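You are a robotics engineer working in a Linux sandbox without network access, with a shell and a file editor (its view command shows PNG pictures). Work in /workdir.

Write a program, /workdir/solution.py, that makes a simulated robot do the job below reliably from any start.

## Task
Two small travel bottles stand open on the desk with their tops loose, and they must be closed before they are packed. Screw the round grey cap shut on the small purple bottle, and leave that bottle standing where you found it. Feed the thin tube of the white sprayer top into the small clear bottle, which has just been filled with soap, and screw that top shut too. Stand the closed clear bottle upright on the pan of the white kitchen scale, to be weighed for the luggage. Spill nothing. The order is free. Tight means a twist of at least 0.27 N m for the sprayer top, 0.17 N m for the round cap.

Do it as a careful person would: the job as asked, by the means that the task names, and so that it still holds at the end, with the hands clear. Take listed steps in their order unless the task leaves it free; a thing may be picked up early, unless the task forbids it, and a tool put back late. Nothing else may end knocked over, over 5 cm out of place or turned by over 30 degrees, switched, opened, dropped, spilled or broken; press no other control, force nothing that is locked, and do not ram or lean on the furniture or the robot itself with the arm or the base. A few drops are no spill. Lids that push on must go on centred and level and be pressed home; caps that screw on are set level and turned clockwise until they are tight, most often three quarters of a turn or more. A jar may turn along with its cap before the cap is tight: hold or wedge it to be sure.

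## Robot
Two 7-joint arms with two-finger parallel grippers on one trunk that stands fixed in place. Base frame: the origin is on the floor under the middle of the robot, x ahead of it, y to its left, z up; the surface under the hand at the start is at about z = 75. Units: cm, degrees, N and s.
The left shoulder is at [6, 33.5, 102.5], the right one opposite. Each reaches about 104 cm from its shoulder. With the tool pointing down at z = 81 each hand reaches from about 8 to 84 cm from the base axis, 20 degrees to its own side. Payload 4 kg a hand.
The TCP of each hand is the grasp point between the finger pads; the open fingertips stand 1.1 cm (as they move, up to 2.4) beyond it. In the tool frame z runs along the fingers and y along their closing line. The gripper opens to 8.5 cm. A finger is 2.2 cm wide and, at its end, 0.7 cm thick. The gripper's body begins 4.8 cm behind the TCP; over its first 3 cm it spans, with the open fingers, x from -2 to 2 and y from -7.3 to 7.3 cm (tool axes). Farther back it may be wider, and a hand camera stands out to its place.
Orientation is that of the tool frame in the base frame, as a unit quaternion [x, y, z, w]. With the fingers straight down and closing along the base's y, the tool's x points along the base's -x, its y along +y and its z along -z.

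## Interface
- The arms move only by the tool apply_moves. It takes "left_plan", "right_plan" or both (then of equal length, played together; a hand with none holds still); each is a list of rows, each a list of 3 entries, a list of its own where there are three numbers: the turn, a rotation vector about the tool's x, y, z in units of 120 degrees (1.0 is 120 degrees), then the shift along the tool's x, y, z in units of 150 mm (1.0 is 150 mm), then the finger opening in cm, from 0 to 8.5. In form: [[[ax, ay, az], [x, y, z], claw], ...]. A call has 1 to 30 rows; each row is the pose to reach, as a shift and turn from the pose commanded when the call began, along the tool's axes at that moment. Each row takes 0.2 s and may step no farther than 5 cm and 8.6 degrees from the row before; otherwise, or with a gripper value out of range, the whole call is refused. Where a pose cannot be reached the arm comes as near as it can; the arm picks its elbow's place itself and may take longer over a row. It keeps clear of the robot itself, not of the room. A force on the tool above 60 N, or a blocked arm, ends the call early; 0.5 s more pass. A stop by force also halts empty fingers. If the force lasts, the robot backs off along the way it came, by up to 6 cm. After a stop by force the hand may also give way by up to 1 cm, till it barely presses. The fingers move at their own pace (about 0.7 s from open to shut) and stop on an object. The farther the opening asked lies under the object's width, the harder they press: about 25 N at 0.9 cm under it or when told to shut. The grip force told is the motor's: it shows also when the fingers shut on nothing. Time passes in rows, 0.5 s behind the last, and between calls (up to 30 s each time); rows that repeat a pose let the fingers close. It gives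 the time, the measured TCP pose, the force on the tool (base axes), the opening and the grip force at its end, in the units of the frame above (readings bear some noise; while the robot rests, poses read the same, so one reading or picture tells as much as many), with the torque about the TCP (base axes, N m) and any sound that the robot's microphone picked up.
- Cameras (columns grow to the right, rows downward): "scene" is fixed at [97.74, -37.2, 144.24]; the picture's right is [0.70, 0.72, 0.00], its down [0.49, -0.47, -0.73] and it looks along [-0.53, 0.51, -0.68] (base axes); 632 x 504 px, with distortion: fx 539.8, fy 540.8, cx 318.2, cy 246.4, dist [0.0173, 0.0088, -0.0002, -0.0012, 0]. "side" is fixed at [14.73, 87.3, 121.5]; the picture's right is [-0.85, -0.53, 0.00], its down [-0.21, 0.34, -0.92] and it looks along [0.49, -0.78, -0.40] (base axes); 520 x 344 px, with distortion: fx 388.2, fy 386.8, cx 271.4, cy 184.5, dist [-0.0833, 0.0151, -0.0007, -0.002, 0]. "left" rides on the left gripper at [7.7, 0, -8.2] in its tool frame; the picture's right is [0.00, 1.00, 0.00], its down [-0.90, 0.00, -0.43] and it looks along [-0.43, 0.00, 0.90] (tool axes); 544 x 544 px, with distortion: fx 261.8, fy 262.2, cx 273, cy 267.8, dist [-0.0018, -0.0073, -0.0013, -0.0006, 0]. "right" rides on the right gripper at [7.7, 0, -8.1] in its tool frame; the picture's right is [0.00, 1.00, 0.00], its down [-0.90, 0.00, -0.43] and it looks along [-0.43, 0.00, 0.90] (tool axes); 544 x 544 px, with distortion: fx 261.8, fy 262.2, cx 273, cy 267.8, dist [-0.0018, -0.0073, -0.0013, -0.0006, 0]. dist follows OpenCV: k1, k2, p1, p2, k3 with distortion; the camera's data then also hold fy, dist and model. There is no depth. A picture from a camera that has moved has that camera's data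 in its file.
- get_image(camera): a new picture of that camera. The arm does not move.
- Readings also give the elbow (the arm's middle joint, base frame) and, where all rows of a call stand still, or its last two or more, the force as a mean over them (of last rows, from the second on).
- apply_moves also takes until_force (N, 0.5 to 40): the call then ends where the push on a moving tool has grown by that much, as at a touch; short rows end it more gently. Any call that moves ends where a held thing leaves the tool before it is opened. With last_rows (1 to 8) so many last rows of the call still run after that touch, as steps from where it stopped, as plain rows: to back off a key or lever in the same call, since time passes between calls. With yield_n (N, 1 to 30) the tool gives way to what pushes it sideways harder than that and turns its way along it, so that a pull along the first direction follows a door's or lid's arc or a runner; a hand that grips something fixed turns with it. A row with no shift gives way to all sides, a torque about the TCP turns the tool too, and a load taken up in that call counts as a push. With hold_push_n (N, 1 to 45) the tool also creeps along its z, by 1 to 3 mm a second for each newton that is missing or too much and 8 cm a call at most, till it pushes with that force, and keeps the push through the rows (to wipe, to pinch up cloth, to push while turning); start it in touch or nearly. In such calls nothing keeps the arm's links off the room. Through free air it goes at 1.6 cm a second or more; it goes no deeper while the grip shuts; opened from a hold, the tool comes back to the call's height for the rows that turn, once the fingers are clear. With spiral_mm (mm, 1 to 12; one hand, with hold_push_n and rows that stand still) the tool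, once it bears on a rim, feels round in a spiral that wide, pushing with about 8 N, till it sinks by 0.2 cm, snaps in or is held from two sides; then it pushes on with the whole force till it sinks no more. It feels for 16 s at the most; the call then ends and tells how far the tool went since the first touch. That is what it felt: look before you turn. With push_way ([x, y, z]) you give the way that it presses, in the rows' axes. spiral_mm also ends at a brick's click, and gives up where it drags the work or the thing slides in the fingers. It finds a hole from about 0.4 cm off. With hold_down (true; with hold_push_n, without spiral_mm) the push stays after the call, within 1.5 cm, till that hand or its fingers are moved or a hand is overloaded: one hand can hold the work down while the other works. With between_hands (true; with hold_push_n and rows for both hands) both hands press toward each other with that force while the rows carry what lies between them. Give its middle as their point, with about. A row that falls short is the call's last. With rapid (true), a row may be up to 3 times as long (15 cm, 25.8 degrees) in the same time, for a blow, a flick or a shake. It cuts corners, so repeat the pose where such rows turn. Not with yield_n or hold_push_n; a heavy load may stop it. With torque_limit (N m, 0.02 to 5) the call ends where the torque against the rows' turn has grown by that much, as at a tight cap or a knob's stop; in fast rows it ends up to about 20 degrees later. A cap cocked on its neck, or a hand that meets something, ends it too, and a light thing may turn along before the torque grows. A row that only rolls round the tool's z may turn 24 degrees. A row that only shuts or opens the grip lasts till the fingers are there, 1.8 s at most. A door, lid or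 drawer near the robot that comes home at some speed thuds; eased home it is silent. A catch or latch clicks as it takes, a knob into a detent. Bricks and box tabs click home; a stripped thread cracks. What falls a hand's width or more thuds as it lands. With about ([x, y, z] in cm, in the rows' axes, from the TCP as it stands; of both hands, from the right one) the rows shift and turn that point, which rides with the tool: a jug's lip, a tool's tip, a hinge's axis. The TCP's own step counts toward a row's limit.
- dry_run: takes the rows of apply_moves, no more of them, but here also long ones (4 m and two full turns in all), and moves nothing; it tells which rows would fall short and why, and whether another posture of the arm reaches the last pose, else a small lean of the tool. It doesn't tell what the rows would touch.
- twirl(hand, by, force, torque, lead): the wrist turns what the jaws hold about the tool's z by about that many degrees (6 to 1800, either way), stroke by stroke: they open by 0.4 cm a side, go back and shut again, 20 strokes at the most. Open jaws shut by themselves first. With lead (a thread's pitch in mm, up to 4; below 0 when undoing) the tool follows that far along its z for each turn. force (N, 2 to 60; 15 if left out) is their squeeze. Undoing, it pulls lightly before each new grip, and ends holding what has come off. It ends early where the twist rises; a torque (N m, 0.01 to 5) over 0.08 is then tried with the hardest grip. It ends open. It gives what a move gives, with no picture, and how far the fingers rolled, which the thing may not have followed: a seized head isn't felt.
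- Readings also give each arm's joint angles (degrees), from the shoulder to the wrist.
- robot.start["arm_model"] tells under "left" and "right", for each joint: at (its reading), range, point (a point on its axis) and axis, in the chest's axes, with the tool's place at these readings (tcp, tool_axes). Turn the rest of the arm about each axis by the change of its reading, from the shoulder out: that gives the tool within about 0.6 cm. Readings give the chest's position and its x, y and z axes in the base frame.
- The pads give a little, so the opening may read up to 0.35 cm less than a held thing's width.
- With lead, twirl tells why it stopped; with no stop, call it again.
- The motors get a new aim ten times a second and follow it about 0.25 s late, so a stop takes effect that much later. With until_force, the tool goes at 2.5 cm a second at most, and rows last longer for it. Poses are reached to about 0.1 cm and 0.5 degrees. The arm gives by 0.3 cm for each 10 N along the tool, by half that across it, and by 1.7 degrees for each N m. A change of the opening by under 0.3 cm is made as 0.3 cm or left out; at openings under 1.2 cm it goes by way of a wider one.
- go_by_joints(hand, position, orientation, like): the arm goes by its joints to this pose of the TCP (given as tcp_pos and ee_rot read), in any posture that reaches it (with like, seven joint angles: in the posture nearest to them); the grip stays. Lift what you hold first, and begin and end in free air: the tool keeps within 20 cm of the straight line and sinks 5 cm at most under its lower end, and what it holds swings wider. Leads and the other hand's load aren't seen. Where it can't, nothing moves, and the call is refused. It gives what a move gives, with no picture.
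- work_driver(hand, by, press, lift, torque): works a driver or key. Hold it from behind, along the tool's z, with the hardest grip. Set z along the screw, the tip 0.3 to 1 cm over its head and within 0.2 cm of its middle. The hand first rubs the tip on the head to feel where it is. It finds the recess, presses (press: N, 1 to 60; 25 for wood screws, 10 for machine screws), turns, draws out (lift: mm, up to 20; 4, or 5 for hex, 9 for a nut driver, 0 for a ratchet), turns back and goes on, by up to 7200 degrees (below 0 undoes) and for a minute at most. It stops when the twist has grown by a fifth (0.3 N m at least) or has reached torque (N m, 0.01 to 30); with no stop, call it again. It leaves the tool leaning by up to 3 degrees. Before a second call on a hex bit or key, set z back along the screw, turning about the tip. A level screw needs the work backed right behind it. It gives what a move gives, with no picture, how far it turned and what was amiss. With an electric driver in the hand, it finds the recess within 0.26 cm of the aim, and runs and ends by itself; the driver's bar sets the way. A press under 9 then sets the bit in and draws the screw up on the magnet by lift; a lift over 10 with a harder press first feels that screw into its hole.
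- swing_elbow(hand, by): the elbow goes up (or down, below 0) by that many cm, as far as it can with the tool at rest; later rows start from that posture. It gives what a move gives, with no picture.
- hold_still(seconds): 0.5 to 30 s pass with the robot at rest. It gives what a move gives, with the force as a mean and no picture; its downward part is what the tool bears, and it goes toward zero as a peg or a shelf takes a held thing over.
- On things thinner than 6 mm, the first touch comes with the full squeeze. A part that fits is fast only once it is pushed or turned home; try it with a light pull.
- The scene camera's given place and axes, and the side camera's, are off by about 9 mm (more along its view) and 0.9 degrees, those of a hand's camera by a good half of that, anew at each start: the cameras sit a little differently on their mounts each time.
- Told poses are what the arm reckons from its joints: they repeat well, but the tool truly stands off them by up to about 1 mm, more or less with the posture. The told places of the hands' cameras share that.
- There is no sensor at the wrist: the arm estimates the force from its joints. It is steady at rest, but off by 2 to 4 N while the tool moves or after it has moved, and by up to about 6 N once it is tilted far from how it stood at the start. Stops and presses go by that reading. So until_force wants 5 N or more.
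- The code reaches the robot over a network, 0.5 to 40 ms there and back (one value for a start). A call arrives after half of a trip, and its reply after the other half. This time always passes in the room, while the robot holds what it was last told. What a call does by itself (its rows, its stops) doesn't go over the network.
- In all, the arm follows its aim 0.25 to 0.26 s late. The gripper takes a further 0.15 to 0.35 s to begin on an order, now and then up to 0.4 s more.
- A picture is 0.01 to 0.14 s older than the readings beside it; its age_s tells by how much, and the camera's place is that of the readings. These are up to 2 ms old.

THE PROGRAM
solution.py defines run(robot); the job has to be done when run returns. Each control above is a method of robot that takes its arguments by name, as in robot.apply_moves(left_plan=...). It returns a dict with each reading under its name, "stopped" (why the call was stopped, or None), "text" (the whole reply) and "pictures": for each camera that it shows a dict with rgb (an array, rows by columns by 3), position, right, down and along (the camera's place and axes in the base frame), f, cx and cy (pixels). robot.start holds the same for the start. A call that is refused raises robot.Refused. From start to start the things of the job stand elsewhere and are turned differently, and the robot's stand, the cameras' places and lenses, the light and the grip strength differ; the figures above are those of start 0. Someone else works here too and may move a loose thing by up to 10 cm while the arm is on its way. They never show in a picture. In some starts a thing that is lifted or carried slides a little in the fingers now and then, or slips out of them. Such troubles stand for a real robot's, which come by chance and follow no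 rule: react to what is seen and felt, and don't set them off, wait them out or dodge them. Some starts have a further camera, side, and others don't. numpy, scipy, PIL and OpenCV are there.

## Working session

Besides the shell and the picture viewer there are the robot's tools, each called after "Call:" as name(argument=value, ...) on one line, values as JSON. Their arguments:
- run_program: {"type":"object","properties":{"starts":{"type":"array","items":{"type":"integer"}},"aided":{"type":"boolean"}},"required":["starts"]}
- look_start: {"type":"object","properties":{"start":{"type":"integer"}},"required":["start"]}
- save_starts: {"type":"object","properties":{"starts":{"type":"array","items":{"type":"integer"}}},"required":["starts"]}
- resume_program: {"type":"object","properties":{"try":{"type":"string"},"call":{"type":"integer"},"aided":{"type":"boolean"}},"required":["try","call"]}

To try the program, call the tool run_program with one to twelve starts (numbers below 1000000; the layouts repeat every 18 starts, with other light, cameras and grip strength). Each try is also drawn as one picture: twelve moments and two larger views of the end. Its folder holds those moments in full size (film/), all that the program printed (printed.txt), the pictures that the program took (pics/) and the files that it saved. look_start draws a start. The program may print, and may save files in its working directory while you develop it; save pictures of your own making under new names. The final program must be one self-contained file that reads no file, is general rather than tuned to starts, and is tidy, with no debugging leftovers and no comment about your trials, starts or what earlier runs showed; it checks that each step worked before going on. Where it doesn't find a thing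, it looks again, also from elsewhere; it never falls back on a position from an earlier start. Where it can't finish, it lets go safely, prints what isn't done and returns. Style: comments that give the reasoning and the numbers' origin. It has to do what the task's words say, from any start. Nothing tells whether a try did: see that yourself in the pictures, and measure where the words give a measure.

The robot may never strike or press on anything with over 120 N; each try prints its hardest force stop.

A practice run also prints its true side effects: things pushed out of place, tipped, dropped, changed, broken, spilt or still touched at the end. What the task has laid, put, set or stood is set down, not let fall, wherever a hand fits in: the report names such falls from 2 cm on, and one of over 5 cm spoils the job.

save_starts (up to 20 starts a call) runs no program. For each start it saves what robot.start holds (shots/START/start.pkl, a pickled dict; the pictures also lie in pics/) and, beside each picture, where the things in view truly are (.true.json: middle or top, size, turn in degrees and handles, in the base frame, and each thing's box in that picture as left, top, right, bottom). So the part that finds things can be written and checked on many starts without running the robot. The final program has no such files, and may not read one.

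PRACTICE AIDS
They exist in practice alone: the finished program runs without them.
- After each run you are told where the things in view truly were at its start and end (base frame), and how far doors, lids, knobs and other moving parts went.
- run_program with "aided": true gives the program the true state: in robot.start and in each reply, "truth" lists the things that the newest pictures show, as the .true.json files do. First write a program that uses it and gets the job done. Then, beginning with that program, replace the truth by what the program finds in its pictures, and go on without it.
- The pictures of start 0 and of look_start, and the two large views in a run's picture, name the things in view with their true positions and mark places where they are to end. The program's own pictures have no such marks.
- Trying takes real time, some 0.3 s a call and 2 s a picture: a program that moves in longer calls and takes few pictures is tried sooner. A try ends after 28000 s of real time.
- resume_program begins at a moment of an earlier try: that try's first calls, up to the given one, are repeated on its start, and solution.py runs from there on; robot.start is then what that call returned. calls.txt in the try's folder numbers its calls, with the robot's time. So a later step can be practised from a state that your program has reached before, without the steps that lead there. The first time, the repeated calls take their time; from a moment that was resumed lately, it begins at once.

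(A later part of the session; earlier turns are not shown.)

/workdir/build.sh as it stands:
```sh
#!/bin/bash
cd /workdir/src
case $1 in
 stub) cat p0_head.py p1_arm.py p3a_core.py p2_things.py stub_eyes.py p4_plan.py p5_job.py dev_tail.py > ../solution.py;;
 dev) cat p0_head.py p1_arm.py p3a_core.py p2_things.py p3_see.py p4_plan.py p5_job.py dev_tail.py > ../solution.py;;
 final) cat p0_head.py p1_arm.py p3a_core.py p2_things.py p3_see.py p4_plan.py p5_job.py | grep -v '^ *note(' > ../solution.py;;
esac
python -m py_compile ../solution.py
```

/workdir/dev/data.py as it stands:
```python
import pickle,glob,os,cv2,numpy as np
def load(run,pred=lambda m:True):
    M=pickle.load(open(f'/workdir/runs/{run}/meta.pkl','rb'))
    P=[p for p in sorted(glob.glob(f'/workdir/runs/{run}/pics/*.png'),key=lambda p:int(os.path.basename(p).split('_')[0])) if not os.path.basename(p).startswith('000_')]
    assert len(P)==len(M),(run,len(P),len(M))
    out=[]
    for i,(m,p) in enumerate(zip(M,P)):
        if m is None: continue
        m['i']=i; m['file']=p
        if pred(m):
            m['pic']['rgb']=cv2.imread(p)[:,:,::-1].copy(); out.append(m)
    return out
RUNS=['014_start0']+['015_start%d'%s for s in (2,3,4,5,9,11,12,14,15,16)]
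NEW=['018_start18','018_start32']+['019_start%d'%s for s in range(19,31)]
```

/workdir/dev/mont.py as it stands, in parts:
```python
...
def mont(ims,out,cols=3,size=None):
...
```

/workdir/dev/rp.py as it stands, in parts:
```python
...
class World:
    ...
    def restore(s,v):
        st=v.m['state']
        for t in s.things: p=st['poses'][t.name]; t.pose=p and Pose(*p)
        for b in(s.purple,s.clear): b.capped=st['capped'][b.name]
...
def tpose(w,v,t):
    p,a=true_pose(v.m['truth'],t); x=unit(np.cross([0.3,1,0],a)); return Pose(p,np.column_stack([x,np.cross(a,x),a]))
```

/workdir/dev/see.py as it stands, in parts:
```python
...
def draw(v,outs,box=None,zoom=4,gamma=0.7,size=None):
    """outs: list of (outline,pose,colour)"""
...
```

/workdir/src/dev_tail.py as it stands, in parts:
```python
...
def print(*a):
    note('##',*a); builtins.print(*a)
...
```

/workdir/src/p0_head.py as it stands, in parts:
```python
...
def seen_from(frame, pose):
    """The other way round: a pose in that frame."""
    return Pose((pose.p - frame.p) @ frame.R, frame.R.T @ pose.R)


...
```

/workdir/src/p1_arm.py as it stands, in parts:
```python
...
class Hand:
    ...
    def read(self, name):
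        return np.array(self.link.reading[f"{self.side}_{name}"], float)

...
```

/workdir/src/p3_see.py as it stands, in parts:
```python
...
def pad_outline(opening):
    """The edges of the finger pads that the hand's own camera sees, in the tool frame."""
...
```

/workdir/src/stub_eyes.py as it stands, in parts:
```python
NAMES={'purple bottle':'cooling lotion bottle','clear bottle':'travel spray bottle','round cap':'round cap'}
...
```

```bash
cd /workdir; cat > dev/k6.py <<'E'
exec(open('/workdir/dev/rp.py').read())
w=World('023_start41',lambda m:m['tag'].startswith('sight_stood'))
ims=[]
for v in w.views:
    w.restore(v); b=w.by[v.m['state']['held'][v.m['cam']][0]]; t=tpose(w,v,b)
    print(v.i,v.m['cam'],b.name,'true in tool',seen_from(v.tool,t).p.round(2),v.m['truth'][NAMES[b.name]]['tilt'],w.eyes.cameras[v.m['cam']][0].round(2))
    ims.append(draw(v,[(b.outline,t,(0,0,255)),(pad_outline(v.opening),v.tool,(0,255,0))],size=400))
mont(ims,'/tmp/a.png',3)
E
python dev/k6.py
```

```text
15 left purple bottle true in tool [-3.04 -0.07  2.06] 0 [0.09 0.21 0.35]
31 right clear bottle true in tool [-3.03 -0.52  3.63] 0 [-0.11  0.   -0.52]
37 left clear bottle true in tool [-2.99 -0.04  1.94] 0 [0.09 0.21 0.35]
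```

View /tmp/a.png

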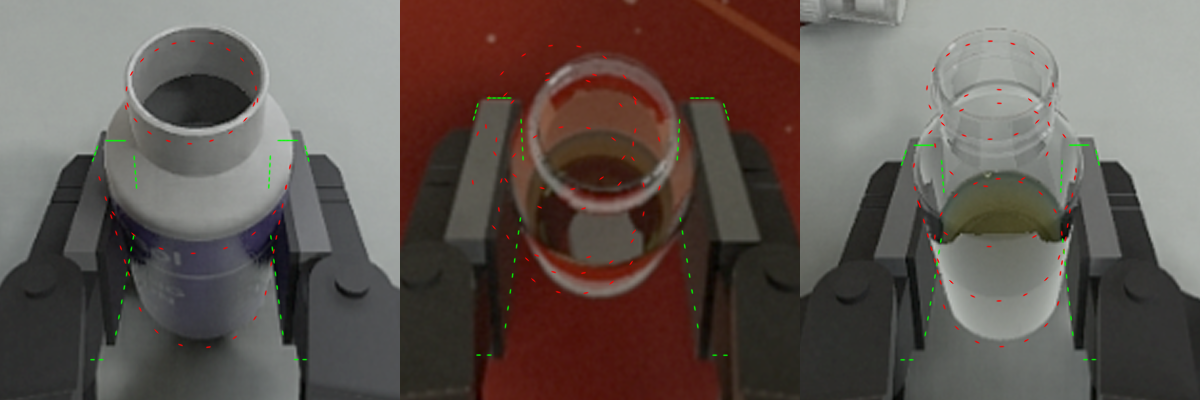

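```bash
cd /workdir; ./build.sh dev
```

```text
(no output)
```

Call:
run_program(starts=[35,36,38,39,40,43,44,45,46,48,49,50])

```text
start 35: the program ran to its end; ended at 1907 s after 903 calls; force stops 0; side effects: none; picture: runs/025_start35/film.png
truly, at the start (base frame, cm): cooling lotion bottle middle [42.8, 19.9, 78.7], turned 51.0 degrees; travel spray bottle middle [74.6, -5.6, 78.9], turned -100.0 degrees; kitchen scale pan top [59.8, 30.3, 76.8], turned -90.0 degrees; kitchen scale tare button middle [49.4, 24.8, 76.9], slid to -0.0 (shut 0.0, open 0.2); kitchen scale middle [58.0, 30.3, 75.9], turned -90.0 degrees; round cap middle [52.0, -12.0, 76.5], turned -90.0 degrees; clear sprayer hood middle [66.5, -7.1, 76.1], turned -24.0 degrees; sprayer button middle [66.5, -7.2, 76.1], slid to -0.0 (shut 0.0, open 0.4); crumpled tissue middle [82.2, 26.9, 75.7], its own corners [[75.5, 28.2, 76.0], [80.8, 20.4, 75.8], [88.8, 24.9, 75.6], [85.3, 33.6, 75.5]], 74% lying open; sprayer top middle [69.1, -3.3, 76.6], turned -24.0 degrees
truly, at the end (base frame, cm): cooling lotion bottle middle [42.6, 20.0, 78.7], turned 37.0 degrees; travel spray bottle middle [59.8, 30.2, 80.7], turned -59.0 degrees; kitchen scale pan top [59.8, 30.3, 76.8], turned -90.0 degrees; hand soap bottle collar middle [93.4, -24.3, 83.6], turned -132.0 degrees; hand soap pump middle [92.6, -23.6, 93.7], slid to -0.0 (shut 0.0, open 1.3); hand soap bottle middle [93.4, -24.3, 82.8], turned -132.0 degrees; clear sprayer hood middle [59.8, 30.2, 86.1], turned -6.0 degrees; sprayer button middle [59.8, 30.2, 86.3], slid to -0.0 (shut 0.0, open 0.4); sprayer top middle [59.8, 30.2, 81.6], turned -6.0 degrees; kitchen scale middle [58.0, 30.3, 75.9], turned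 -90.0 degrees; round cap middle [42.6, 20.0, 82.9], turned 26.0 degrees; kitchen scale tare button middle [49.4, 24.8, 76.9], slid to -0.0 (shut 0.0, open 0.2); pointed cap middle [92.6, -11.5, 84.1], turned -90.0 degrees; saline bottle middle [92.6, -11.5, 78.7], turned -90.0 degrees; tissue middle [80.8, 47.9, 75.4], its own corners [[76.0, 57.9, 75.0], [72.9, 39.3, 75.4], [78.8, 46.2, 76.1], [89.7, 55.4, 75.1]], 85% lying open; pocket tissue pack middle [76.8, 65.2, 76.1], turned 10.0 degrees
truly, parts that move: kitchen scale tare button slides from 0 (shut) to 2 (open) mm: -0 at the start, -0 to -0 on the way, -0 at the end; sprayer button slides from 0 (shut) to 4 (open) mm: -0 at the start, -0 to -0 on the way, -0 at the end; right desk drawer slides from 0 (shut) to 350 (open) mm: 0 at the start, 0 to 0 on the way, 0 at the end; laptop lid turns from 0 (shut) to 135 (open) degrees: -0 at the start, -0 to -0 on the way, -0 at the end; hand soap pump slides from 0 (shut) to 13 (open) mm: -0 at the start, -0 to -0 on the way, -0 at the end; left desk drawer slides from 0 (shut) to 350 (open) mm: 0 at the start, 0 to 0 on the way, 0 at the end; book cover turns from 0 (shut) to 188 (open) degrees: -0 at the start, -0 to -0 on the way, -0 at the end
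Trouble in closing the purple bottle where it was found: no free way for the right arm
Trouble in closing the purple bottle where it was found: no way to the top of the purple bottle
Trouble in closing the purple bottle where it was found: no free way for the right arm
Trouble in closing the purple bottle where it was found: the round cap is not on its bottle
Trouble in closing the purple bottle where it was found: no two hands get at the purple bottle and its top
Trouble in closing the clear bottle: the sprayer top does not get tight
Trouble in standing the clear bottle on the scale: the clear bottle is not where it was
Trouble in standing the clear bottle on the scale: the clear bottle is not where it was
Trouble in standing the clear bottle on the scale: the fingers did not shut on the clear bottle
Trouble in standing the clear bottle on the scale: the clear bottle is not where it was
Trouble in standing the clear bottle on the scale: the fingers did not shut on the clear bottle
Trouble in standing the clear bottle on the scale: the fingers did not shut on the clear bottle
Not done: closing the purple bottle where it was found (no two hands get at the purple bottle and its top)
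Not done: standing the clear bottle on the scale (the fingers did not shut on the clear bottle)

start 36: the program ran to its end; ended at 427 s after 179 calls; force stops 0; side effects: none; picture: runs/025_start36/film.png
truly, at the start (base frame, cm): cooling lotion bottle middle [61.6, 26.1, 78.7], turned -15.0 degrees; travel spray bottle middle [71.3, -15.9, 78.9], turned -140.0 degrees; kitchen scale pan top [59.8, 47.2, 76.8], turned -90.0 degrees; kitchen scale tare button middle [49.4, 41.7, 76.9], slid to -0.0 (shut 0.0, open 0.2); round cap middle [52.0, -7.0, 76.5], turned -90.0 degrees; kitchen scale middle [58.0, 47.2, 75.9], turned -90.0 degrees; clear sprayer hood middle [66.5, -2.1, 76.1], turned -24.0 degrees; sprayer button middle [66.5, -2.2, 76.1], slid to -0.0 (shut 0.0, open 0.4); sprayer top middle [69.1, 1.7, 76.6], turned -24.0 degrees
truly, at the end (base frame, cm): cooling lotion bottle middle [61.6, 25.9, 78.7], turned -17.0 degrees; travel spray bottle middle [59.6, 47.4, 80.7], turned -129.0 degrees; kitchen scale pan top [59.8, 47.2, 76.8], turned -90.0 degrees; clear sprayer hood middle [59.6, 47.4, 86.1], turned -44.0 degrees; sprayer button middle [59.6, 47.4, 86.3], slid to -0.0 (shut 0.0, open 0.4); sprayer top middle [59.6, 47.4, 81.6], turned -44.0 degrees; kitchen scale tare button middle [49.4, 41.7, 76.9], slid to -0.0 (shut 0.0, open 0.2); kitchen scale middle [58.0, 47.2, 75.9], turned -90.0 degrees; round cap middle [61.6, 25.9, 82.9], turned 37.0 degrees; tissue middle [80.8, 52.9, 75.4], its own corners [[76.0, 62.9, 75.0], [72.9, 44.3, 75.4], [78.8, 51.2, 76.1], [89.7, 60.4, 75.1]], 85% lying open; pocket tissue pack middle [76.8, 70.2, 76.1], turned 10.0 degrees; crumpled tissue middle [82.2, 31.9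, 75.7], its own corners [[75.5, 33.2, 76.0], [80.8, 25.4, 75.8], [88.8, 29.9, 75.6], [85.3, 38.6, 75.5]], 74% lying open; hair tie middle [88.5, 41.5, 75.2]
truly, parts that move: kitchen scale tare button slides from 0 (shut) to 2 (open) mm: -0 at the start, -0 to -0 on the way, -0 at the end; sprayer button slides from 0 (shut) to 4 (open) mm: -0 at the start, -0 to -0 on the way, -0 at the end; right desk drawer slides from 0 (shut) to 350 (open) mm: 0 at the start, 0 to 0 on the way, 0 at the end; hand soap pump slides from 0 (shut) to 13 (open) mm: -0 at the start, -0 to -0 on the way, -0 at the end; laptop lid turns from 0 (shut) to 135 (open) degrees: -0 at the start, -0 to -0 on the way, -0 at the end

start 38: the program ran to its end; ended at 410 s after 173 calls; force stops 0; side effects: none; picture: runs/025_start38/film.png
truly, at the start (base frame, cm): cooling lotion bottle middle [43.4, 3.9, 78.7], turned -97.0 degrees; travel spray bottle middle [76.7, -12.1, 78.9], turned -172.0 degrees; kitchen scale pan top [59.8, 15.9, 76.8], turned -90.0 degrees; round cap middle [52.0, -7.0, 76.5], turned -90.0 degrees; kitchen scale tare button middle [49.4, 10.4, 76.9], slid to -0.0 (shut 0.0, open 0.2); kitchen scale middle [58.0, 15.9, 75.9], turned -90.0 degrees; clear sprayer hood middle [66.5, -2.1, 76.1], turned -24.0 degrees; sprayer button middle [66.5, -2.2, 76.1], slid to -0.0 (shut 0.0, open 0.4); sprayer top middle [69.1, 1.7, 76.6], turned -24.0 degrees; hand soap pump middle [92.6, -18.6, 93.7], slid to -0.0 (shut 0.0, open 1.3)
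truly, at the end (base frame, cm): cooling lotion bottle middle [43.4, 3.8, 78.7], turned -98.0 degrees; travel spray bottle middle [60.0, 15.8, 80.7], turned -111.0 degrees; kitchen scale pan top [59.8, 15.9, 76.8], turned -90.0 degrees; clear sprayer hood middle [60.0, 15.8, 86.1], turned 15.0 degrees; sprayer button middle [60.0, 15.8, 86.3], slid to -0.0 (shut 0.0, open 0.4); sprayer top middle [60.0, 15.8, 81.6], turned 15.0 degrees; round cap middle [43.4, 3.8, 82.9], turned -121.0 degrees; kitchen scale tare button middle [49.4, 10.4, 76.9], slid to -0.0 (shut 0.0, open 0.2); kitchen scale middle [58.0, 15.9, 75.9], turned -90.0 degrees; right desk drawer middle [59.0, -0.3, 64.9], slid to 0.0 (shut 0.0, open 35.0); crumpled tissue middle [82.2, 31.9, 75.7], its own corners [[75.5, 33.2, 76.0], [80.8, 25.4, 75.8], [88.8, 29.9, 75.6], [85.3, 38.6, 75.5]], 74% lying open
truly, parts that move: kitchen scale tare button slides from 0 (shut) to 2 (open) mm: -0 at the start, -0 to -0 on the way, -0 at the end; sprayer button slides from 0 (shut) to 4 (open) mm: -0 at the start, -0 to -0 on the way, -0 at the end; hand soap pump slides from 0 (shut) to 13 (open) mm: -0 at the start, -0 to -0 on the way, -0 at the end; right desk drawer slides from 0 (shut) to 350 (open) mm: 0 at the start, 0 to 0 on the way, 0 at the end; laptop lid turns from 0 (shut) to 135 (open) degrees: -0 at the start, -0 to -0 on the way, -0 at the end

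start 39: the program ran to its end; ended at 575 s after 273 calls; force stops 0; side effects: none; picture: runs/025_start39/film.png
truly, at the start (base frame, cm): cooling lotion bottle middle [44.5, -7.9, 78.7], turned -68.0 degrees; travel spray bottle middle [81.2, 1.4, 78.9], turned 166.0 degrees; kitchen scale pan top [59.8, 5.3, 76.8], turned -90.0 degrees; round cap middle [52.0, -17.0, 76.5], turned -90.0 degrees; kitchen scale tare button middle [49.4, -0.2, 76.9], slid to -0.0 (shut 0.0, open 0.2); clear sprayer hood middle [66.5, -12.1, 76.1], turned -24.0 degrees; sprayer button middle [66.5, -12.2, 76.1], slid to -0.0 (shut 0.0, open 0.4); kitchen scale middle [58.0, 5.3, 75.9], turned -90.0 degrees; sprayer top middle [69.1, -8.3, 76.6], turned -24.0 degrees; right desk drawer middle [59.0, -10.3, 64.9], slid to 0.0 (shut 0.0, open 35.0)
truly, at the end (base frame, cm): cooling lotion bottle middle [44.5, -8.0, 78.7], turned -69.0 degrees; travel spray bottle middle [59.8, 5.2, 80.7], turned 170.0 degrees; kitchen scale pan top [59.8, 5.3, 76.8], turned -90.0 degrees; round cap middle [44.5, -8.0, 82.9], turned -40.0 degrees; kitchen scale tare button middle [49.4, -0.2, 76.9], slid to -0.0 (shut 0.0, open 0.2); clear sprayer hood middle [59.8, 5.2, 86.1], turned 145.0 degrees; sprayer button middle [59.8, 5.2, 86.3], slid to -0.0 (shut 0.0, open 0.4); sprayer top middle [59.8, 5.2, 81.6], turned 145.0 degrees; kitchen scale middle [58.0, 5.3, 75.9], turned -90.0 degrees; crumpled tissue middle [82.2, 21.9, 75.7], its own corners [[75.5, 23.2, 76.0], [80.8, 15.4, 75.8], [88.8, 19.9, 75.6], [85.3, 28.6, 75.5]], 74% lying open
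truly, parts that move: kitchen scale tare button slides from 0 (shut) to 2 (open) mm: -0 at the start, -0 to -0 on the way, -0 at the end; sprayer button slides from 0 (shut) to 4 (open) mm: -0 at the start, -0 to -0 on the way, -0 at the end; right desk drawer slides from 0 (shut) to 350 (open) mm: 0 at the start, 0 to 0 on the way, 0 at the end; left desk drawer slides from 0 (shut) to 350 (open) mm: 0 at the start, 0 to 0 on the way, 0 at the end; laptop lid turns from 0 (shut) to 135 (open) degrees: -0 at the start, -0 to -0 on the way, -0 at the end; hand soap pump slides from 0 (shut) to 13 (open) mm: -0 at the start, -0 to -0 on the way, -0 at the end
Trouble in standing the clear bottle on the scale: the clear bottle is not where it was
Trouble in standing the clear bottle on the scale: the clear bottle is not where it was

start 40: the program ran to its end; ended at 406 s after 171 calls; force stops 0; side effects: none; picture: runs/025_start40/film.png
truly, at the start (base frame, cm): cooling lotion bottle middle [36.9, -27.7, 78.7], turned 77.0 degrees; travel spray bottle middle [70.2, -5.6, 78.9], turned 4.0 degrees; kitchen scale pan top [54.8, 1.5, 76.8], turned -90.0 degrees; kitchen scale middle [53.0, 1.5, 75.9], turned -90.0 degrees; kitchen scale tare button middle [44.4, -4.0, 76.9], slid to -0.0 (shut 0.0, open 0.2); sprayer top middle [64.1, -8.3, 76.6], turned -24.0 degrees; sprayer button middle [61.5, -12.2, 76.1], slid to -0.0 (shut 0.0, open 0.4); clear sprayer hood middle [61.5, -12.1, 76.1], turned -24.0 degrees; round cap middle [47.0, -17.0, 76.5], turned -90.0 degrees; hand soap pump middle [87.6, -28.6, 93.7], slid to -0.0 (shut 0.0, open 1.3); right desk drawer middle [54.0, -10.3, 64.9], slid to 0.0 (shut 0.0, open 35.0);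 crumpled tissue middle [77.2, 21.9, 75.7], its own corners [[70.5, 23.2, 76.0], [75.8, 15.5, 75.8], [83.8, 19.9, 75.6], [80.3, 28.6, 75.5]], 74% lying open; pointed cap middle [87.6, -16.5, 84.1], turned -90.0 degrees; hand soap bottle collar middle [88.4, -29.3, 83.6], turned -132.0 degrees
truly, at the end (base frame, cm): cooling lotion bottle middle [36.7, -27.5, 78.7], turned 66.0 degrees; travel spray bottle middle [54.7, 1.5, 80.7], turned 55.0 degrees; kitchen scale pan top [54.8, 1.5, 76.8], turned -90.0 degrees; kitchen scale tare button middle [44.4, -4.0, 76.9], slid to -0.0 (shut 0.0, open 0.2); clear sprayer hood middle [54.7, 1.5, 86.1], turned 10.0 degrees; sprayer button middle [54.7, 1.5, 86.3], slid to -0.0 (shut 0.0, open 0.4); sprayer top middle [54.7, 1.5, 81.6], turned 10.0 degrees; kitchen scale middle [53.0, 1.5, 75.9], turned -90.0 degrees; round cap middle [36.7, -27.5, 82.9], turned 160.0 degrees; right desk drawer middle [54.0, -10.3, 64.9], slid to 0.0 (shut 0.0, open 35.0)
truly, parts that move: kitchen scale tare button slides from 0 (shut) to 2 (open) mm: -0 at the start, -0 to -0 on the way, -0 at the end; sprayer button slides from 0 (shut) to 4 (open) mm: -0 at the start, -0 to -0 on the way, -0 at the end; hand soap pump slides from 0 (shut) to 13 (open) mm: -0 at the start, -0 to -0 on the way, -0 at the end; right desk drawer slides from 0 (shut) to 350 (open) mm: 0 at the start, 0 to 0 on the way, 0 at the end; left desk drawer slides from 0 (shut) to 350 (open) mm: 0 at the start, 0 to 0 on the way, 0 at the end; laptop lid turns from 0 (shut) to 135 (open) degrees: -0 at the start, -0 to -0 on the way, -0 at the end

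start 43: the program ran to its end; ended at 1019 s after 478 calls; force stops 0; side effects: soap tipped; soap was pushed out of place; picture: runs/025_start43/film.png
truly, at the start (base frame, cm): cooling lotion bottle middle [45.4, 11.0, 78.7], turned 105.0 degrees; travel spray bottle middle [78.2, -6.2, 78.9], turned 57.0 degrees; kitchen scale pan top [59.8, 38.1, 76.8], turned -90.0 degrees; kitchen scale tare button middle [49.4, 32.6, 76.9], slid to -0.0 (shut 0.0, open 0.2); kitchen scale middle [58.0, 38.1, 75.9], turned -90.0 degrees; round cap middle [52.0, -7.0, 76.5], turned -90.0 degrees; sprayer top middle [69.1, 1.7, 76.6], turned -24.0 degrees; clear sprayer hood middle [66.5, -2.1, 76.1], turned -24.0 degrees; sprayer button middle [66.5, -2.2, 76.1], slid to -0.0 (shut 0.0, open 0.4); crumpled tissue middle [82.2, 31.9, 75.7], its own corners [[75.5, 33.2, 76.0], [80.8, 25.4, 75.8], [88.8, 29.9, 75.6], [85.3, 38.6, 75.5]], 74% lying open
truly, at the end (base frame, cm): cooling lotion bottle middle [45.3, 10.9, 78.7], turned 101.0 degrees; travel spray bottle middle [60.0, 37.9, 80.7], turned 94.0 degrees; kitchen scale pan top [59.8, 38.1, 76.8], turned -90.0 degrees; kitchen scale tare button middle [49.4, 32.6, 76.9], slid to -0.0 (shut 0.0, open 0.2); clear sprayer hood middle [60.0, 37.9, 86.1], turned -14.0 degrees; sprayer button middle [60.0, 37.9, 86.3], slid to -0.0 (shut 0.0, open 0.4); sprayer top middle [60.0, 37.9, 81.6], turned -14.0 degrees; kitchen scale middle [58.0, 38.1, 75.9], turned -90.0 degrees; round cap middle [45.3, 10.9, 82.9], turned -4.0 degrees; crumpled tissue middle [82.2, 31.9, 75.7], its own corners [[75.5, 33.2, 76.0], [80.8, 25.4, 75.8], [88.8, 29.9, 75.6], [85.3, 38.6, 75.5]], 74% lying open;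 tissue middle [80.8, 52.9, 75.4], its own corners [[76.0, 62.9, 75.0], [72.9, 44.3, 75.4], [78.8, 51.2, 76.1], [89.7, 60.4, 75.1]], 85% lying open
truly, parts that move: kitchen scale tare button slides from 0 (shut) to 2 (open) mm: -0 at the start, -0 to -0 on the way, -0 at the end; sprayer button slides from 0 (shut) to 4 (open) mm: -0 at the start, -0 to -0 on the way, -0 at the end; right desk drawer slides from 0 (shut) to 350 (open) mm: 0 at the start, 0 to 0 on the way, 0 at the end; hand soap pump slides from 0 (shut) to 13 (open) mm: -0 at the start, -0 to -0 on the way, -0 at the end; left desk drawer slides from 0 (shut) to 350 (open) mm: 0 at the start, 0 to 0 on the way, 0 at the end; laptop lid turns from 0 (shut) to 135 (open) degrees: -0 at the start, -0 to -0 on the way, -0 at the end; book cover turns from 0 (shut) to 188 (open) degrees: -0 at the start, -0 to -0 on the way, -0 at the end
Trouble in standing the clear bottle on the scale: the clear bottle is not where it was
Trouble in standing the clear bottle on the scale: the clear bottle is not where it was
Trouble in standing the clear bottle on the scale: the clear bottle is not where it was
Trouble in standing the clear bottle on the scale: the clear bottle is not where it was

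start 44: the program ran to its end; ended at 427 s after 180 calls; force stops 0; side effects: none; picture: runs/025_start44/film.png
truly, at the start (base frame, cm): cooling lotion bottle middle [49.2, 9.6, 78.7], turned 38.0 degrees; travel spray bottle middle [80.4, -0.2, 78.9], turned 158.0 degrees; kitchen scale pan top [60.7, 24.0, 76.8], turned -90.0 degrees; round cap middle [57.0, -12.0, 76.5], turned -90.0 degrees; kitchen scale tare button middle [50.3, 18.5, 76.9], slid to -0.0 (shut 0.0, open 0.2); kitchen scale middle [58.9, 24.0, 75.9], turned -90.0 degrees; clear sprayer hood middle [71.5, -7.1, 76.1], turned -24.0 degrees; sprayer button middle [71.5, -7.2, 76.1], slid to -0.0 (shut 0.0, open 0.4); sprayer top middle [74.1, -3.3, 76.6], turned -24.0 degrees
truly, at the end (base frame, cm): cooling lotion bottle middle [49.0, 9.6, 78.7], turned 35.0 degrees; travel spray bottle middle [60.8, 24.3, 80.7], turned -131.0 degrees; kitchen scale pan top [60.7, 24.0, 76.8], turned -90.0 degrees; clear sprayer hood middle [60.8, 24.3, 86.1], turned 38.0 degrees; sprayer button middle [60.8, 24.3, 86.3], slid to -0.0 (shut 0.0, open 0.4); sprayer top middle [60.8, 24.3, 81.6], turned 38.0 degrees; kitchen scale tare button middle [50.3, 18.5, 76.9], slid to -0.0 (shut 0.0, open 0.2); round cap middle [49.0, 9.6, 82.9], turned -124.0 degrees; kitchen scale middle [58.9, 24.0, 75.9], turned -90.0 degrees; crumpled tissue middle [87.2, 26.9, 75.7], its own corners [[80.5, 28.2, 76.0], [85.8, 20.4, 75.8], [93.8, 24.9, 75.6], [90.3, 33.6, 75.5]], 74% lying open; right desk drawer middle [64.0, -5.3, 64.9], slid to 0.0 (shut 0.0, open 35.0)
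truly, parts that move: kitchen scale tare button slides from 0 (shut) to 2 (open) mm: -0 at the start, -0 to -0 on the way, -0 at the end; sprayer button slides from 0 (shut) to 4 (open) mm: -0 at the start, -0 to -0 on the way, -0 at the end; right desk drawer slides from 0 (shut) to 350 (open) mm: 0 at the start, 0 to 0 on the way, 0 at the end; left desk drawer slides from 0 (shut) to 350 (open) mm: 0 at the start, 0 to 0 on the way, 0 at the end; laptop lid turns from 0 (shut) to 135 (open) degrees: -0 at the start, -0 to -0 on the way, -0 at the end

start 45: the program ran to its end; ended at 417 s after 175 calls; force stops 0; side effects: none; picture: runs/025_start45/film.png
truly, at the start (base frame, cm): cooling lotion bottle middle [62.5, 6.3, 78.7], turned 104.0 degrees; travel spray bottle middle [90.4, 1.7, 78.9], turned 91.0 degrees; kitchen scale pan top [55.0, 24.0, 76.8], turned -90.0 degrees; kitchen scale tare button middle [44.6, 18.5, 76.9], slid to -0.0 (shut 0.0, open 0.2); kitchen scale middle [53.2, 24.0, 75.9], turned -90.0 degrees; round cap middle [57.0, -12.0, 76.5], turned -90.0 degrees; clear sprayer hood middle [71.5, -7.1, 76.1], turned -24.0 degrees; sprayer button middle [71.5, -7.2, 76.1], slid to -0.0 (shut 0.0, open 0.4)
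truly, at the end (base frame, cm): cooling lotion bottle middle [62.2, 6.3, 78.7], turned 89.0 degrees; travel spray bottle middle [55.1, 23.8, 80.7], turned 121.0 degrees; kitchen scale pan top [55.0, 24.0, 76.8], turned -90.0 degrees; clear sprayer hood middle [55.1, 23.8, 86.1], turned -13.0 degrees; sprayer button middle [55.1, 23.8, 86.3], slid to -0.0 (shut 0.0, open 0.4); sprayer top middle [55.1, 23.8, 81.6], turned -13.0 degrees; kitchen scale tare button middle [44.6, 18.5, 76.9], slid to -0.0 (shut 0.0, open 0.2); kitchen scale middle [53.2, 24.0, 75.9], turned -90.0 degrees; round cap middle [62.2, 6.3, 82.9], turned 6.0 degrees; right desk drawer middle [64.0, -5.3, 64.9], slid to 0.0 (shut 0.0, open 35.0); crumpled tissue middle [87.2, 26.9, 75.7], its own corners [[80.5, 28.2, 76.0], [85.8, 20.4, 75.8], [93.8, 24.9, 75.6], [90.3, 33.6, 75.5]], 74% lying open
truly, parts that move: kitchen scale tare button slides from 0 (shut) to 2 (open) mm: -0 at the start, -0 to -0 on the way, -0 at the end; sprayer button slides from 0 (shut) to 4 (open) mm: -0 at the start, -0 to -0 on the way, -0 at the end; right desk drawer slides from 0 (shut) to 350 (open) mm: 0 at the start, 0 to 0 on the way, 0 at the end; left desk drawer slides from 0 (shut) to 350 (open) mm: 0 at the start, 0 to 0 on the way, 0 at the end; laptop lid turns from 0 (shut) to 135 (open) degrees: -0 at the start, -0 to -0 on the way, -0 at the end; hand soap pump slides from 0 (shut) to 13 (open) mm: -0 at the start, -0 to -0 on the way, -0 at the end

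start 46: the program ran to its end; ended at 396 s after 168 calls; force stops 0; side effects: none; picture: runs/025_start46/film.png
truly, at the start (base frame, cm): cooling lotion bottle middle [58.1, -31.5, 78.7], turned 142.0 degrees; travel spray bottle middle [78.5, -7.6, 78.9], turned 138.0 degrees; kitchen scale pan top [59.8, 10.8, 76.8], turned -90.0 degrees; kitchen scale middle [58.0, 10.8, 75.9], turned -90.0 degrees; kitchen scale tare button middle [49.4, 5.3, 76.9], slid to -0.0 (shut 0.0, open 0.2); sprayer top middle [69.1, -3.3, 76.6], turned -24.0 degrees; round cap middle [52.0, -12.0, 76.5], turned -90.0 degrees; sprayer button middle [66.5, -7.2, 76.1], slid to -0.0 (shut 0.0, open 0.4); clear sprayer hood middle [66.5, -7.1, 76.1], turned -24.0 degrees; crumpled tissue middle [82.2, 26.9, 75.7], its own corners [[75.5, 28.2, 76.0], [80.8, 20.4, 75.8], [88.8, 24.9, 75.6], [85.3, 33.6, 75.5]], 74% lying open; right desk drawer middle [59.0, -5.3, 64.9], slid to 0.0 (shut 0.0, open 35.0)
truly, at the end (base frame, cm): cooling lotion bottle middle [58.0, -31.5, 78.7], turned 135.0 degrees; travel spray bottle middle [59.9, 10.8, 80.7], turned 136.0 degrees; kitchen scale pan top [59.8, 10.8, 76.8], turned -90.0 degrees; kitchen scale tare button middle [49.4, 5.3, 76.9], slid to -0.0 (shut 0.0, open 0.2); clear sprayer hood middle [59.9, 10.8, 86.1], turned -31.0 degrees; sprayer button middle [59.9, 10.8, 86.3], slid to -0.0 (shut 0.0, open 0.4); sprayer top middle [59.9, 10.8, 81.6], turned -31.0 degrees; kitchen scale middle [58.0, 10.8, 75.9], turned -90.0 degrees; round cap middle [58.0, -31.5, 82.9], turned -178.0 degrees; right desk drawer middle [59.0, -5.3, 64.9], slid to 0.0 (shut 0.0, open 35.0); crumpled tissue middle [82.2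, 26.9, 75.7], its own corners [[75.5, 28.2, 76.0], [80.8, 20.4, 75.8], [88.8, 24.9, 75.6], [85.3, 33.6, 75.5]], 74% lying open
truly, parts that move: kitchen scale tare button slides from 0 (shut) to 2 (open) mm: -0 at the start, -0 to -0 on the way, -0 at the end; sprayer button slides from 0 (shut) to 4 (open) mm: -0 at the start, -0 to -0 on the way, -0 at the end; right desk drawer slides from 0 (shut) to 350 (open) mm: 0 at the start, 0 to 0 on the way, 0 at the end; left desk drawer slides from 0 (shut) to 350 (open) mm: 0 at the start, 0 to 0 on the way, 0 at the end; laptop lid turns from 0 (shut) to 135 (open) degrees: -0 at the start, -0 to -0 on the way, -0 at the end; hand soap pump slides from 0 (shut) to 13 (open) mm: -0 at the start, -0 to -0 on the way, -0 at the end

start 48: the program ran to its end; ended at 531 s after 233 calls; force stops 0; side effects: none; picture: runs/025_start48/film.png
truly, at the start (base frame, cm): cooling lotion bottle middle [51.9, 14.8, 78.7], turned 130.0 degrees; travel spray bottle middle [76.6, 5.4, 78.9], turned -104.0 degrees; kitchen scale pan top [44.7, 29.0, 76.8], turned -90.0 degrees; kitchen scale middle [42.9, 29.0, 75.9], turned -90.0 degrees; kitchen scale tare button middle [34.3, 23.5, 76.9], slid to -0.0 (shut 0.0, open 0.2); round cap middle [47.0, -7.0, 76.5], turned -90.0 degrees; clear sprayer hood middle [61.5, -2.1, 76.1], turned -24.0 degrees; sprayer button middle [61.5, -2.2, 76.1], slid to -0.0 (shut 0.0, open 0.4); sprayer top middle [64.1, 1.7, 76.6], turned -24.0 degrees; crumpled tissue middle [77.2, 31.9, 75.7], its own corners [[70.5, 33.2, 76.0], [75.8, 25.5, 75.8], [83.8, 29.9, 75.6], [80.3, 38.6, 75.5]], 74% lying open
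truly, at the end (base frame, cm): cooling lotion bottle middle [51.9, 14.9, 78.7], turned 131.0 degrees; travel spray bottle middle [44.7, 28.7, 80.7], turned -87.0 degrees; kitchen scale pan top [44.7, 29.0, 76.8], turned -90.0 degrees; clear sprayer hood middle [44.7, 28.7, 86.2], turned 7.0 degrees; sprayer button middle [44.7, 28.7, 86.3], slid to -0.0 (shut 0.0, open 0.4); sprayer top middle [44.7, 28.7, 81.6], turned 7.0 degrees; kitchen scale tare button middle [34.3, 23.5, 76.9], slid to -0.0 (shut 0.0, open 0.2); kitchen scale middle [42.9, 29.0, 75.9], turned -90.0 degrees; round cap middle [51.9, 14.9, 82.9], turned -109.0 degrees; right desk drawer middle [54.0, -0.3, 64.9], slid to 0.0 (shut 0.0, open 35.0); crumpled tissue middle [77.2, 31.9, 75.7], its own corners [[70.5, 33.2, 76.0], [75.8, 25.5, 75.8], [83.8, 29.9, 75.6], [80.3, 38.6, 75.5]], 74% lying open
truly, parts that move: kitchen scale tare button slides from 0 (shut) to 2 (open) mm: -0 at the start, -0 to -0 on the way, -0 at the end; sprayer button slides from 0 (shut) to 4 (open) mm: -0 at the start, -0 to -0 on the way, -0 at the end; hand soap pump slides from 0 (shut) to 13 (open) mm: -0 at the start, -0 to -0 on the way, -0 at the end; right desk drawer slides from 0 (shut) to 350 (open) mm: 0 at the start, 0 to 0 on the way, 0 at the end; laptop lid turns from 0 (shut) to 135 (open) degrees: -0 at the start, -0 to -0 on the way, -0 at the end
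Trouble in closing the purple bottle where it was found: the round cap is not where it was

start 49: the program ran to its end; ended at 418 s after 174 calls; force stops 0; side effects: none; picture: runs/025_start49/film.png
truly, at the start (base frame, cm): cooling lotion bottle middle [66.9, 28.1, 78.7], turned -141.0 degrees; travel spray bottle middle [78.9, -11.2, 78.9], turned -41.0 degrees; kitchen scale pan top [64.8, 40.4, 76.8], turned -90.0 degrees; kitchen scale tare button middle [54.4, 34.9, 76.9], slid to -0.0 (shut 0.0, open 0.2); round cap middle [57.0, -12.0, 76.5], turned -90.0 degrees; kitchen scale middle [63.0, 40.4, 75.9], turned -90.0 degrees; clear sprayer hood middle [71.5, -7.1, 76.1], turned -24.0 degrees; sprayer button middle [71.5, -7.2, 76.1], slid to -0.0 (shut 0.0, open 0.4); sprayer top middle [74.1, -3.3, 76.6], turned -24.0 degrees
truly, at the end (base frame, cm): cooling lotion bottle middle [66.8, 28.1, 78.7], turned -144.0 degrees; travel spray bottle middle [64.7, 40.4, 80.7], turned -62.0 degrees; kitchen scale pan top [64.8, 40.4, 76.8], turned -90.0 degrees; clear sprayer hood middle [64.7, 40.4, 86.1], turned -70.0 degrees; sprayer button middle [64.7, 40.4, 86.3], slid to -0.0 (shut 0.0, open 0.4); sprayer top middle [64.7, 40.4, 81.6], turned -70.0 degrees; kitchen scale tare button middle [54.4, 34.9, 76.9], slid to -0.0 (shut 0.0, open 0.2); kitchen scale middle [63.0, 40.4, 75.9], turned -90.0 degrees; round cap middle [66.8, 28.1, 82.9], turned 38.0 degrees; tissue middle [85.8, 47.9, 75.4], its own corners [[81.0, 57.9, 75.0], [77.9, 39.3, 75.4], [83.8, 46.2, 76.1], [94.7, 55.4, 75.1]], 85% lying open; crumpled tissue middle [87.2, 26.9, 75.7], its own corners [[80.5, 28.2, 76.0], [85.8, 20.4, 75.8], [93.8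, 24.9, 75.6], [90.3, 33.6, 75.5]], 74% lying open; pocket tissue pack middle [81.8, 65.2, 76.1], turned 10.0 degrees; hair tie middle [93.5, 36.5, 75.2]
truly, parts that move: kitchen scale tare button slides from 0 (shut) to 2 (open) mm: -0 at the start, -0 to -0 on the way, -0 at the end; sprayer button slides from 0 (shut) to 4 (open) mm: -0 at the start, -0 to -0 on the way, -0 at the end; right desk drawer slides from 0 (shut) to 350 (open) mm: 0 at the start, 0 to 0 on the way, 0 at the end; left desk drawer slides from 0 (shut) to 350 (open) mm: 0 at the start, 0 to 0 on the way, 0 at the end; laptop lid turns from 0 (shut) to 135 (open) degrees: -0 at the start, -0 to -0 on the way, -0 at the end; hand soap pump slides from 0 (shut) to 13 (open) mm: -0 at the start, -0 to -0 on the way, -0 at the end; lamp neck turns from -25 (shut) to 20 (open) degrees: 0 at the start, 0 to 0 on the way, 0 at the end

start 50: the program ran to its end; ended at 568 s after 248 calls; force stops 0; side effects: none; picture: runs/025_start50/film.png
truly, at the start (base frame, cm): cooling lotion bottle middle [62.7, -18.2, 78.7], turned -78.0 degrees; travel spray bottle middle [74.6, -29.0, 78.9], turned -109.0 degrees; kitchen scale pan top [59.8, 10.1, 76.8], turned -90.0 degrees; kitchen scale tare button middle [49.4, 4.6, 76.9], slid to -0.0 (shut 0.0, open 0.2); kitchen scale middle [58.0, 10.1, 75.9], turned -90.0 degrees; round cap middle [52.0, -17.0, 76.5], turned -90.0 degrees; sprayer top middle [63.7, -20.6, 76.5], turned -67.0 degrees; sprayer button middle [68.1, -19.0, 76.1], slid to -0.0 (shut 0.0, open 0.4); clear sprayer hood middle [68.0, -19.0, 76.1], turned -67.0 degrees; hand soap pump middle [92.6, -28.6, 93.7], slid to -0.0 (shut 0.0, open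 1.3)
truly, at the end (base frame, cm): cooling lotion bottle middle [62.7, -18.0, 78.7], turned -73.0 degrees; travel spray bottle middle [59.8, 9.9, 80.7], turned -74.0 degrees; kitchen scale pan top [59.8, 10.1, 76.8], turned -90.0 degrees; kitchen scale tare button middle [49.4, 4.6, 76.9], slid to -0.0 (shut 0.0, open 0.2); clear sprayer hood middle [59.8, 9.9, 86.1], turned -17.0 degrees; sprayer button middle [59.8, 9.9, 86.3], slid to -0.0 (shut 0.0, open 0.4); sprayer top middle [59.8, 9.9, 81.6], turned -17.0 degrees; kitchen scale middle [58.0, 10.1, 75.9], turned -90.0 degrees; round cap middle [62.7, -18.0, 82.9], turned 35.0 degrees; crumpled tissue middle [82.2, 21.9, 75.7], its own corners [[75.5, 23.2, 76.0], [80.8, 15.4, 75.8], [88.8, 19.9, 75.6], [85.3, 28.6, 75.5]], 74% lying open; tissue middle [80.8, 42.9, 75.4], its own corners [[76.0, 52.9, 75.0], [72.9, 34.3, 75.4], [78.8, 41.2, 76.1], [89.7, 50.4, 75.1]], 85% lying open
truly, parts that move: kitchen scale tare button slides from 0 (shut) to 2 (open) mm: -0 at the start, -0 to -0 on the way, -0 at the end; sprayer button slides from 0 (shut) to 4 (open) mm: -0 at the start, -0 to -0 on the way, -0 at the end; hand soap pump slides from 0 (shut) to 13 (open) mm: -0 at the start, -0 to -0 on the way, -0 at the end; laptop lid turns from 0 (shut) to 135 (open) degrees: -0 at the start, -0 to -0 on the way, -0 at the end; right desk drawer slides from 0 (shut) to 350 (open) mm: 0 at the start, 0 to 0 on the way, 0 at the end; left desk drawer slides from 0 (shut) to 350 (open) mm: 0 at the start, 0 to 0 on the way, 0 at the end
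```

```bash
cd /workdir; for s in 39 43; do echo "== $s"; awk '/^floor/{n++} n>=2' runs/025_start$s/log.txt | grep -E "^(confirm|search (clear|purple)|floor|##|stood)|heard|stopped \(" | cut -c1-130 | head -24; done; echo == 48; grep -B6 -A0 "^## Tr" runs/025_start48/log.txt | cut -c1-130; grep "^search round" runs/025_start48/log.txt; echo; grep -h -A4 "^floor" runs/025_start{36,38,40,44,45,46,48,49,50}/log.txt | grep confirm | cut -c1-30 | tr '\n' ';'; for s in 36 38 40 44 45 46 48 49 50; do tail -3 runs/025_start$s/log.txt | head -2 | cut -c9-28 | tr '\n' ' '; done
```

```text
== 39
floor 0.0799922600103713
confirm clear bottle 0.61 [0.08 0.02 0.  ] 
confirm kitchen scale 1.30 [ 0.1  -0.06  0.75] 
confirm clear bottle 0.75 [-0.11  0.06  0.  ] 
== 43
floor -0.13022872734040902
confirm clear bottle 0.57 [-0.47 -0.28  0.  ] 
confirm kitchen scale 1.21 [-0.19  0.21 -0.14] 
confirm clear bottle 0.65 [0.45 0.25 0.  ] 
== 48
44 t98 ap l n1 p[51.2 14.4 78.5] q[ 61  63   4 115 -90 -64   2] o3.11/39 F[ 0 -4 -1]  
stood 1.00 
46 t100 ap r n1 p[ 44. -47.  97.] q[-23   7   5 119 -16  38  39] o5.43/0 F[-2 -1 -1]  
47 t102 go r n0 p[ 50.3 -27.8  94.7] q[  4  19   1 104  -8  49  47] o5.43/0 F[ 0 -2 -1]  
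48 t104 go r n0 p[46.6 -7.  91.6] q[32 30 -1 91  1 59 57] o5.43/0 F[-1 -1  0]  
confirm round cap 0.60 [0.14 0.92 0.  ] 
## Trouble in closing the purple bottle where it was found: the round cap is not where it was
search round cap [46.64 -6.98  0.  ] [1.26 1.22 1.22] 
search round cap [46.81 -6.96  0.  ] [1.25 1.25 1.24] 

confirm clear bottle 0.81 [-0.;confirm clear bottle 0.63 [-0.;confirm clear bottle 0.89 [ 0.;confirm clear bottle 0.68 [-0.;confirm clear bottle 0.66 [-0.;confirm clear bottle 0.49 [-0.;confirm clear bottle 0.70 [-0.;confirm clear bottle 0.58 [0.0;confirm clear bottle 0.84 [ 0.;confirm clear bottle 0.61 [ 0.;confirm clear bottle 0.87 [-0.;confirm clear bottle 0.72 [0.1;confirm clear bottle 0.82 [ 0.;confirm clear bottle 0.71 [-0.;confirm clear bottle 0.90 [ 0.;confirm clear bottle 0.77 [-0.;confirm clear bottle 0.54 [0.1;confirm clear bottle 0.53 [-0.;kitchen scale 1.17 [ clear bottle 0.73 [- kitchen scale 1.35 [ clear bottle 0.76 [  kitchen scale 1.07 [ clear bottle 0.65 [- kitchen scale 1.12 [ clear bottle 0.66 [- kitchen scale 1.43 [ clear bottle 0.53 [- kitchen scale 1.32 [ clear bottle 0.80 [- kitchen scale 1.27 [ clear bottle 0.51 [  kitchen scale 1.25 [ clear bottle 0.80 [- kitchen scale 1.19 [ clear bottle 0.71 [0 
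```

```bash
cd /workdir; grep -E "^(search (clear|purple|round)|floor|##|stood|short|top|check_top|stroke)|heard|stopped \(" runs/025_start35/log.txt | cut -c1-110 | head -75
```

```text
search purple bottle [42.72 19.86  0.  ] [1.25 1.25 1.24] 
search clear bottle [74.56 -5.49  0.  ] [0.92 0.92 0.62] 
search round cap [ 51.93 -12.05   0.  ] [1.44 1.44 1.44] 
## Trouble in closing the purple bottle where it was found: no free way for the right arm
search purple bottle [42.7  19.87  0.  ] [1.25 1.25 1.25] 
search clear bottle [74.55 -5.49  0.  ] [0.91 0.91 0.62] 
search round cap [ 51.9  -12.04   0.  ] [1.43 1.43 1.43] 
stood 0.80 
## Trouble in closing the purple bottle where it was found: no way to the top of the purple bottle
search purple bottle [42.91 20.06  0.  ] [1.24 1.22 1.22] 
search clear bottle [74.56 -5.49  0.  ] [0.91 0.91 0.62] 
search round cap [ 51.87 -12.03   0.  ] [1.42 1.42 1.42] 
## Trouble in closing the purple bottle where it was found: no free way for the right arm
search purple bottle [42.83 20.06  0.  ] [1.25 1.25 1.25] 
search clear bottle [74.57 -5.49  0.  ] [0.92 0.92 0.66] 
search round cap [ 51.86 -12.03   0.  ] [1.41 1.41 1.41] 
stood 0.64 
top 0.68 [-0.21 -0.22 -0.4 ] [-0.03 -0.02  1.  ] 
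top 0.56 [ 0.04 -0.01  0.03] [-0.02 -0.02  1.  ] 
short [0. 0. 0.] -0.01
stroke 80.0 80.0 None 
stroke 160.0 80.0 None 
stroke 240.0 80.0 None 
stroke 320.0 80.0 None 
stroke 351.0 31.0 the twist at the wrist rose to the torque asked for 
stroke 361.0 2.0 the twist at the wrist rose to the torque asked for 
check_top 0.25 [0.   0.13 0.56] 2.4
## Trouble in closing the purple bottle where it was found: the round cap is not on its bottle
search purple bottle [42.54 20.04  0.  ] [0.85 0.85 0.85] 
search clear bottle [74.54 -5.5   0.  ] [0.88 0.88 0.63] 
search round cap [ 92.15 -11.45   0.  ] [1.01 0.88 0.87] 
## Trouble in closing the purple bottle where it was found: no two hands get at the purple bottle and its top
search purple bottle [42.87 20.21  0.  ] [0.88 0.85 0.85] 
search clear bottle [74.55 -5.49  0.  ] [0.89 0.89 0.56] 
search round cap [ 92.55 -11.32   0.  ] [1.1  0.9  0.89] 
stood 0.61 
floor -0.030110794470132873
stood 0.42 
top 0.70 [ 0.07 -0.19 -0.16] [-0.02  0.03 -1.  ] 
top 0.75 [-0.04  0.14  0.11] [-0.   -0.01 -1.  ] 
short [0. 0. 0.] -0.12
check_top 0.60 [ 0.   -0.08  0.02] 0.6
stroke 80.0 80.0 None 
stroke 160.0 80.0 None 
stroke 240.0 80.0 None 
stroke 320.0 80.0 None 
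stroke 400.0 80.0 None 
stroke 480.0 80.0 None 
stroke 560.0 80.0 None 
stroke 581.0 21.0 the twist at the wrist rose to the torque asked for 
stroke 661.0 80.0 None 
stroke 703.0 42.0 the twist at the wrist rose to the torque asked for 
stroke 783.0 80.0 None 
stroke 863.0 80.0 None 
stroke 943.0 80.0 None 
## Trouble in closing the clear bottle: the sprayer top does not get tight
search purple bottle [42.53 20.06  0.  ] [0.86 0.86 0.86] 
search clear bottle [5.587e+01 1.000e-02 0.000e+00] [0.66 0.66 0.49] 
search round cap [ 92.19 -11.46   0.  ] [1.   0.89 0.85] 
stood 0.28 
check_top 0.60 [-0.   -0.11 -0.47] 0.1
stroke 10.0 2.0 the twist at the wrist rose to the torque asked for 
stroke 20.0 1.0 the twist at the wrist rose to the torque asked for 
stroke 30.0 2.0 the twist at the wrist rose to the torque asked for 
check_top 0.59 [-0.   -0.07 -0.39] 0.9
floor 0.1339843496166111
## Trouble in standing the clear bottle on the scale: the clear bottle is not where it was
search purple bottle [42.53 20.02  0.  ] [0.87 0.87 0.87] 
search clear bottle [ 92.36 -11.39   0.  ] [0.52 0.49 0.46] 
search round cap [ 92.15 -11.46   0.  ] [0.99 0.9  0.87] 
search purple bottle [42.49 20.05  0.  ] [0.98 0.98 0.98] 
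search clear bottle [ 81.63 -41.23   0.  ] [0.6  0.58 0.58] 
search round cap [87.95 34.33  0.  ] [1.08 1.03 0.89] 
## Trouble in standing the clear bottle on the scale: the clear bottle is not where it was
search purple bottle [42.53 20.    0.  ] [0.87 0.87 0.87] 
```

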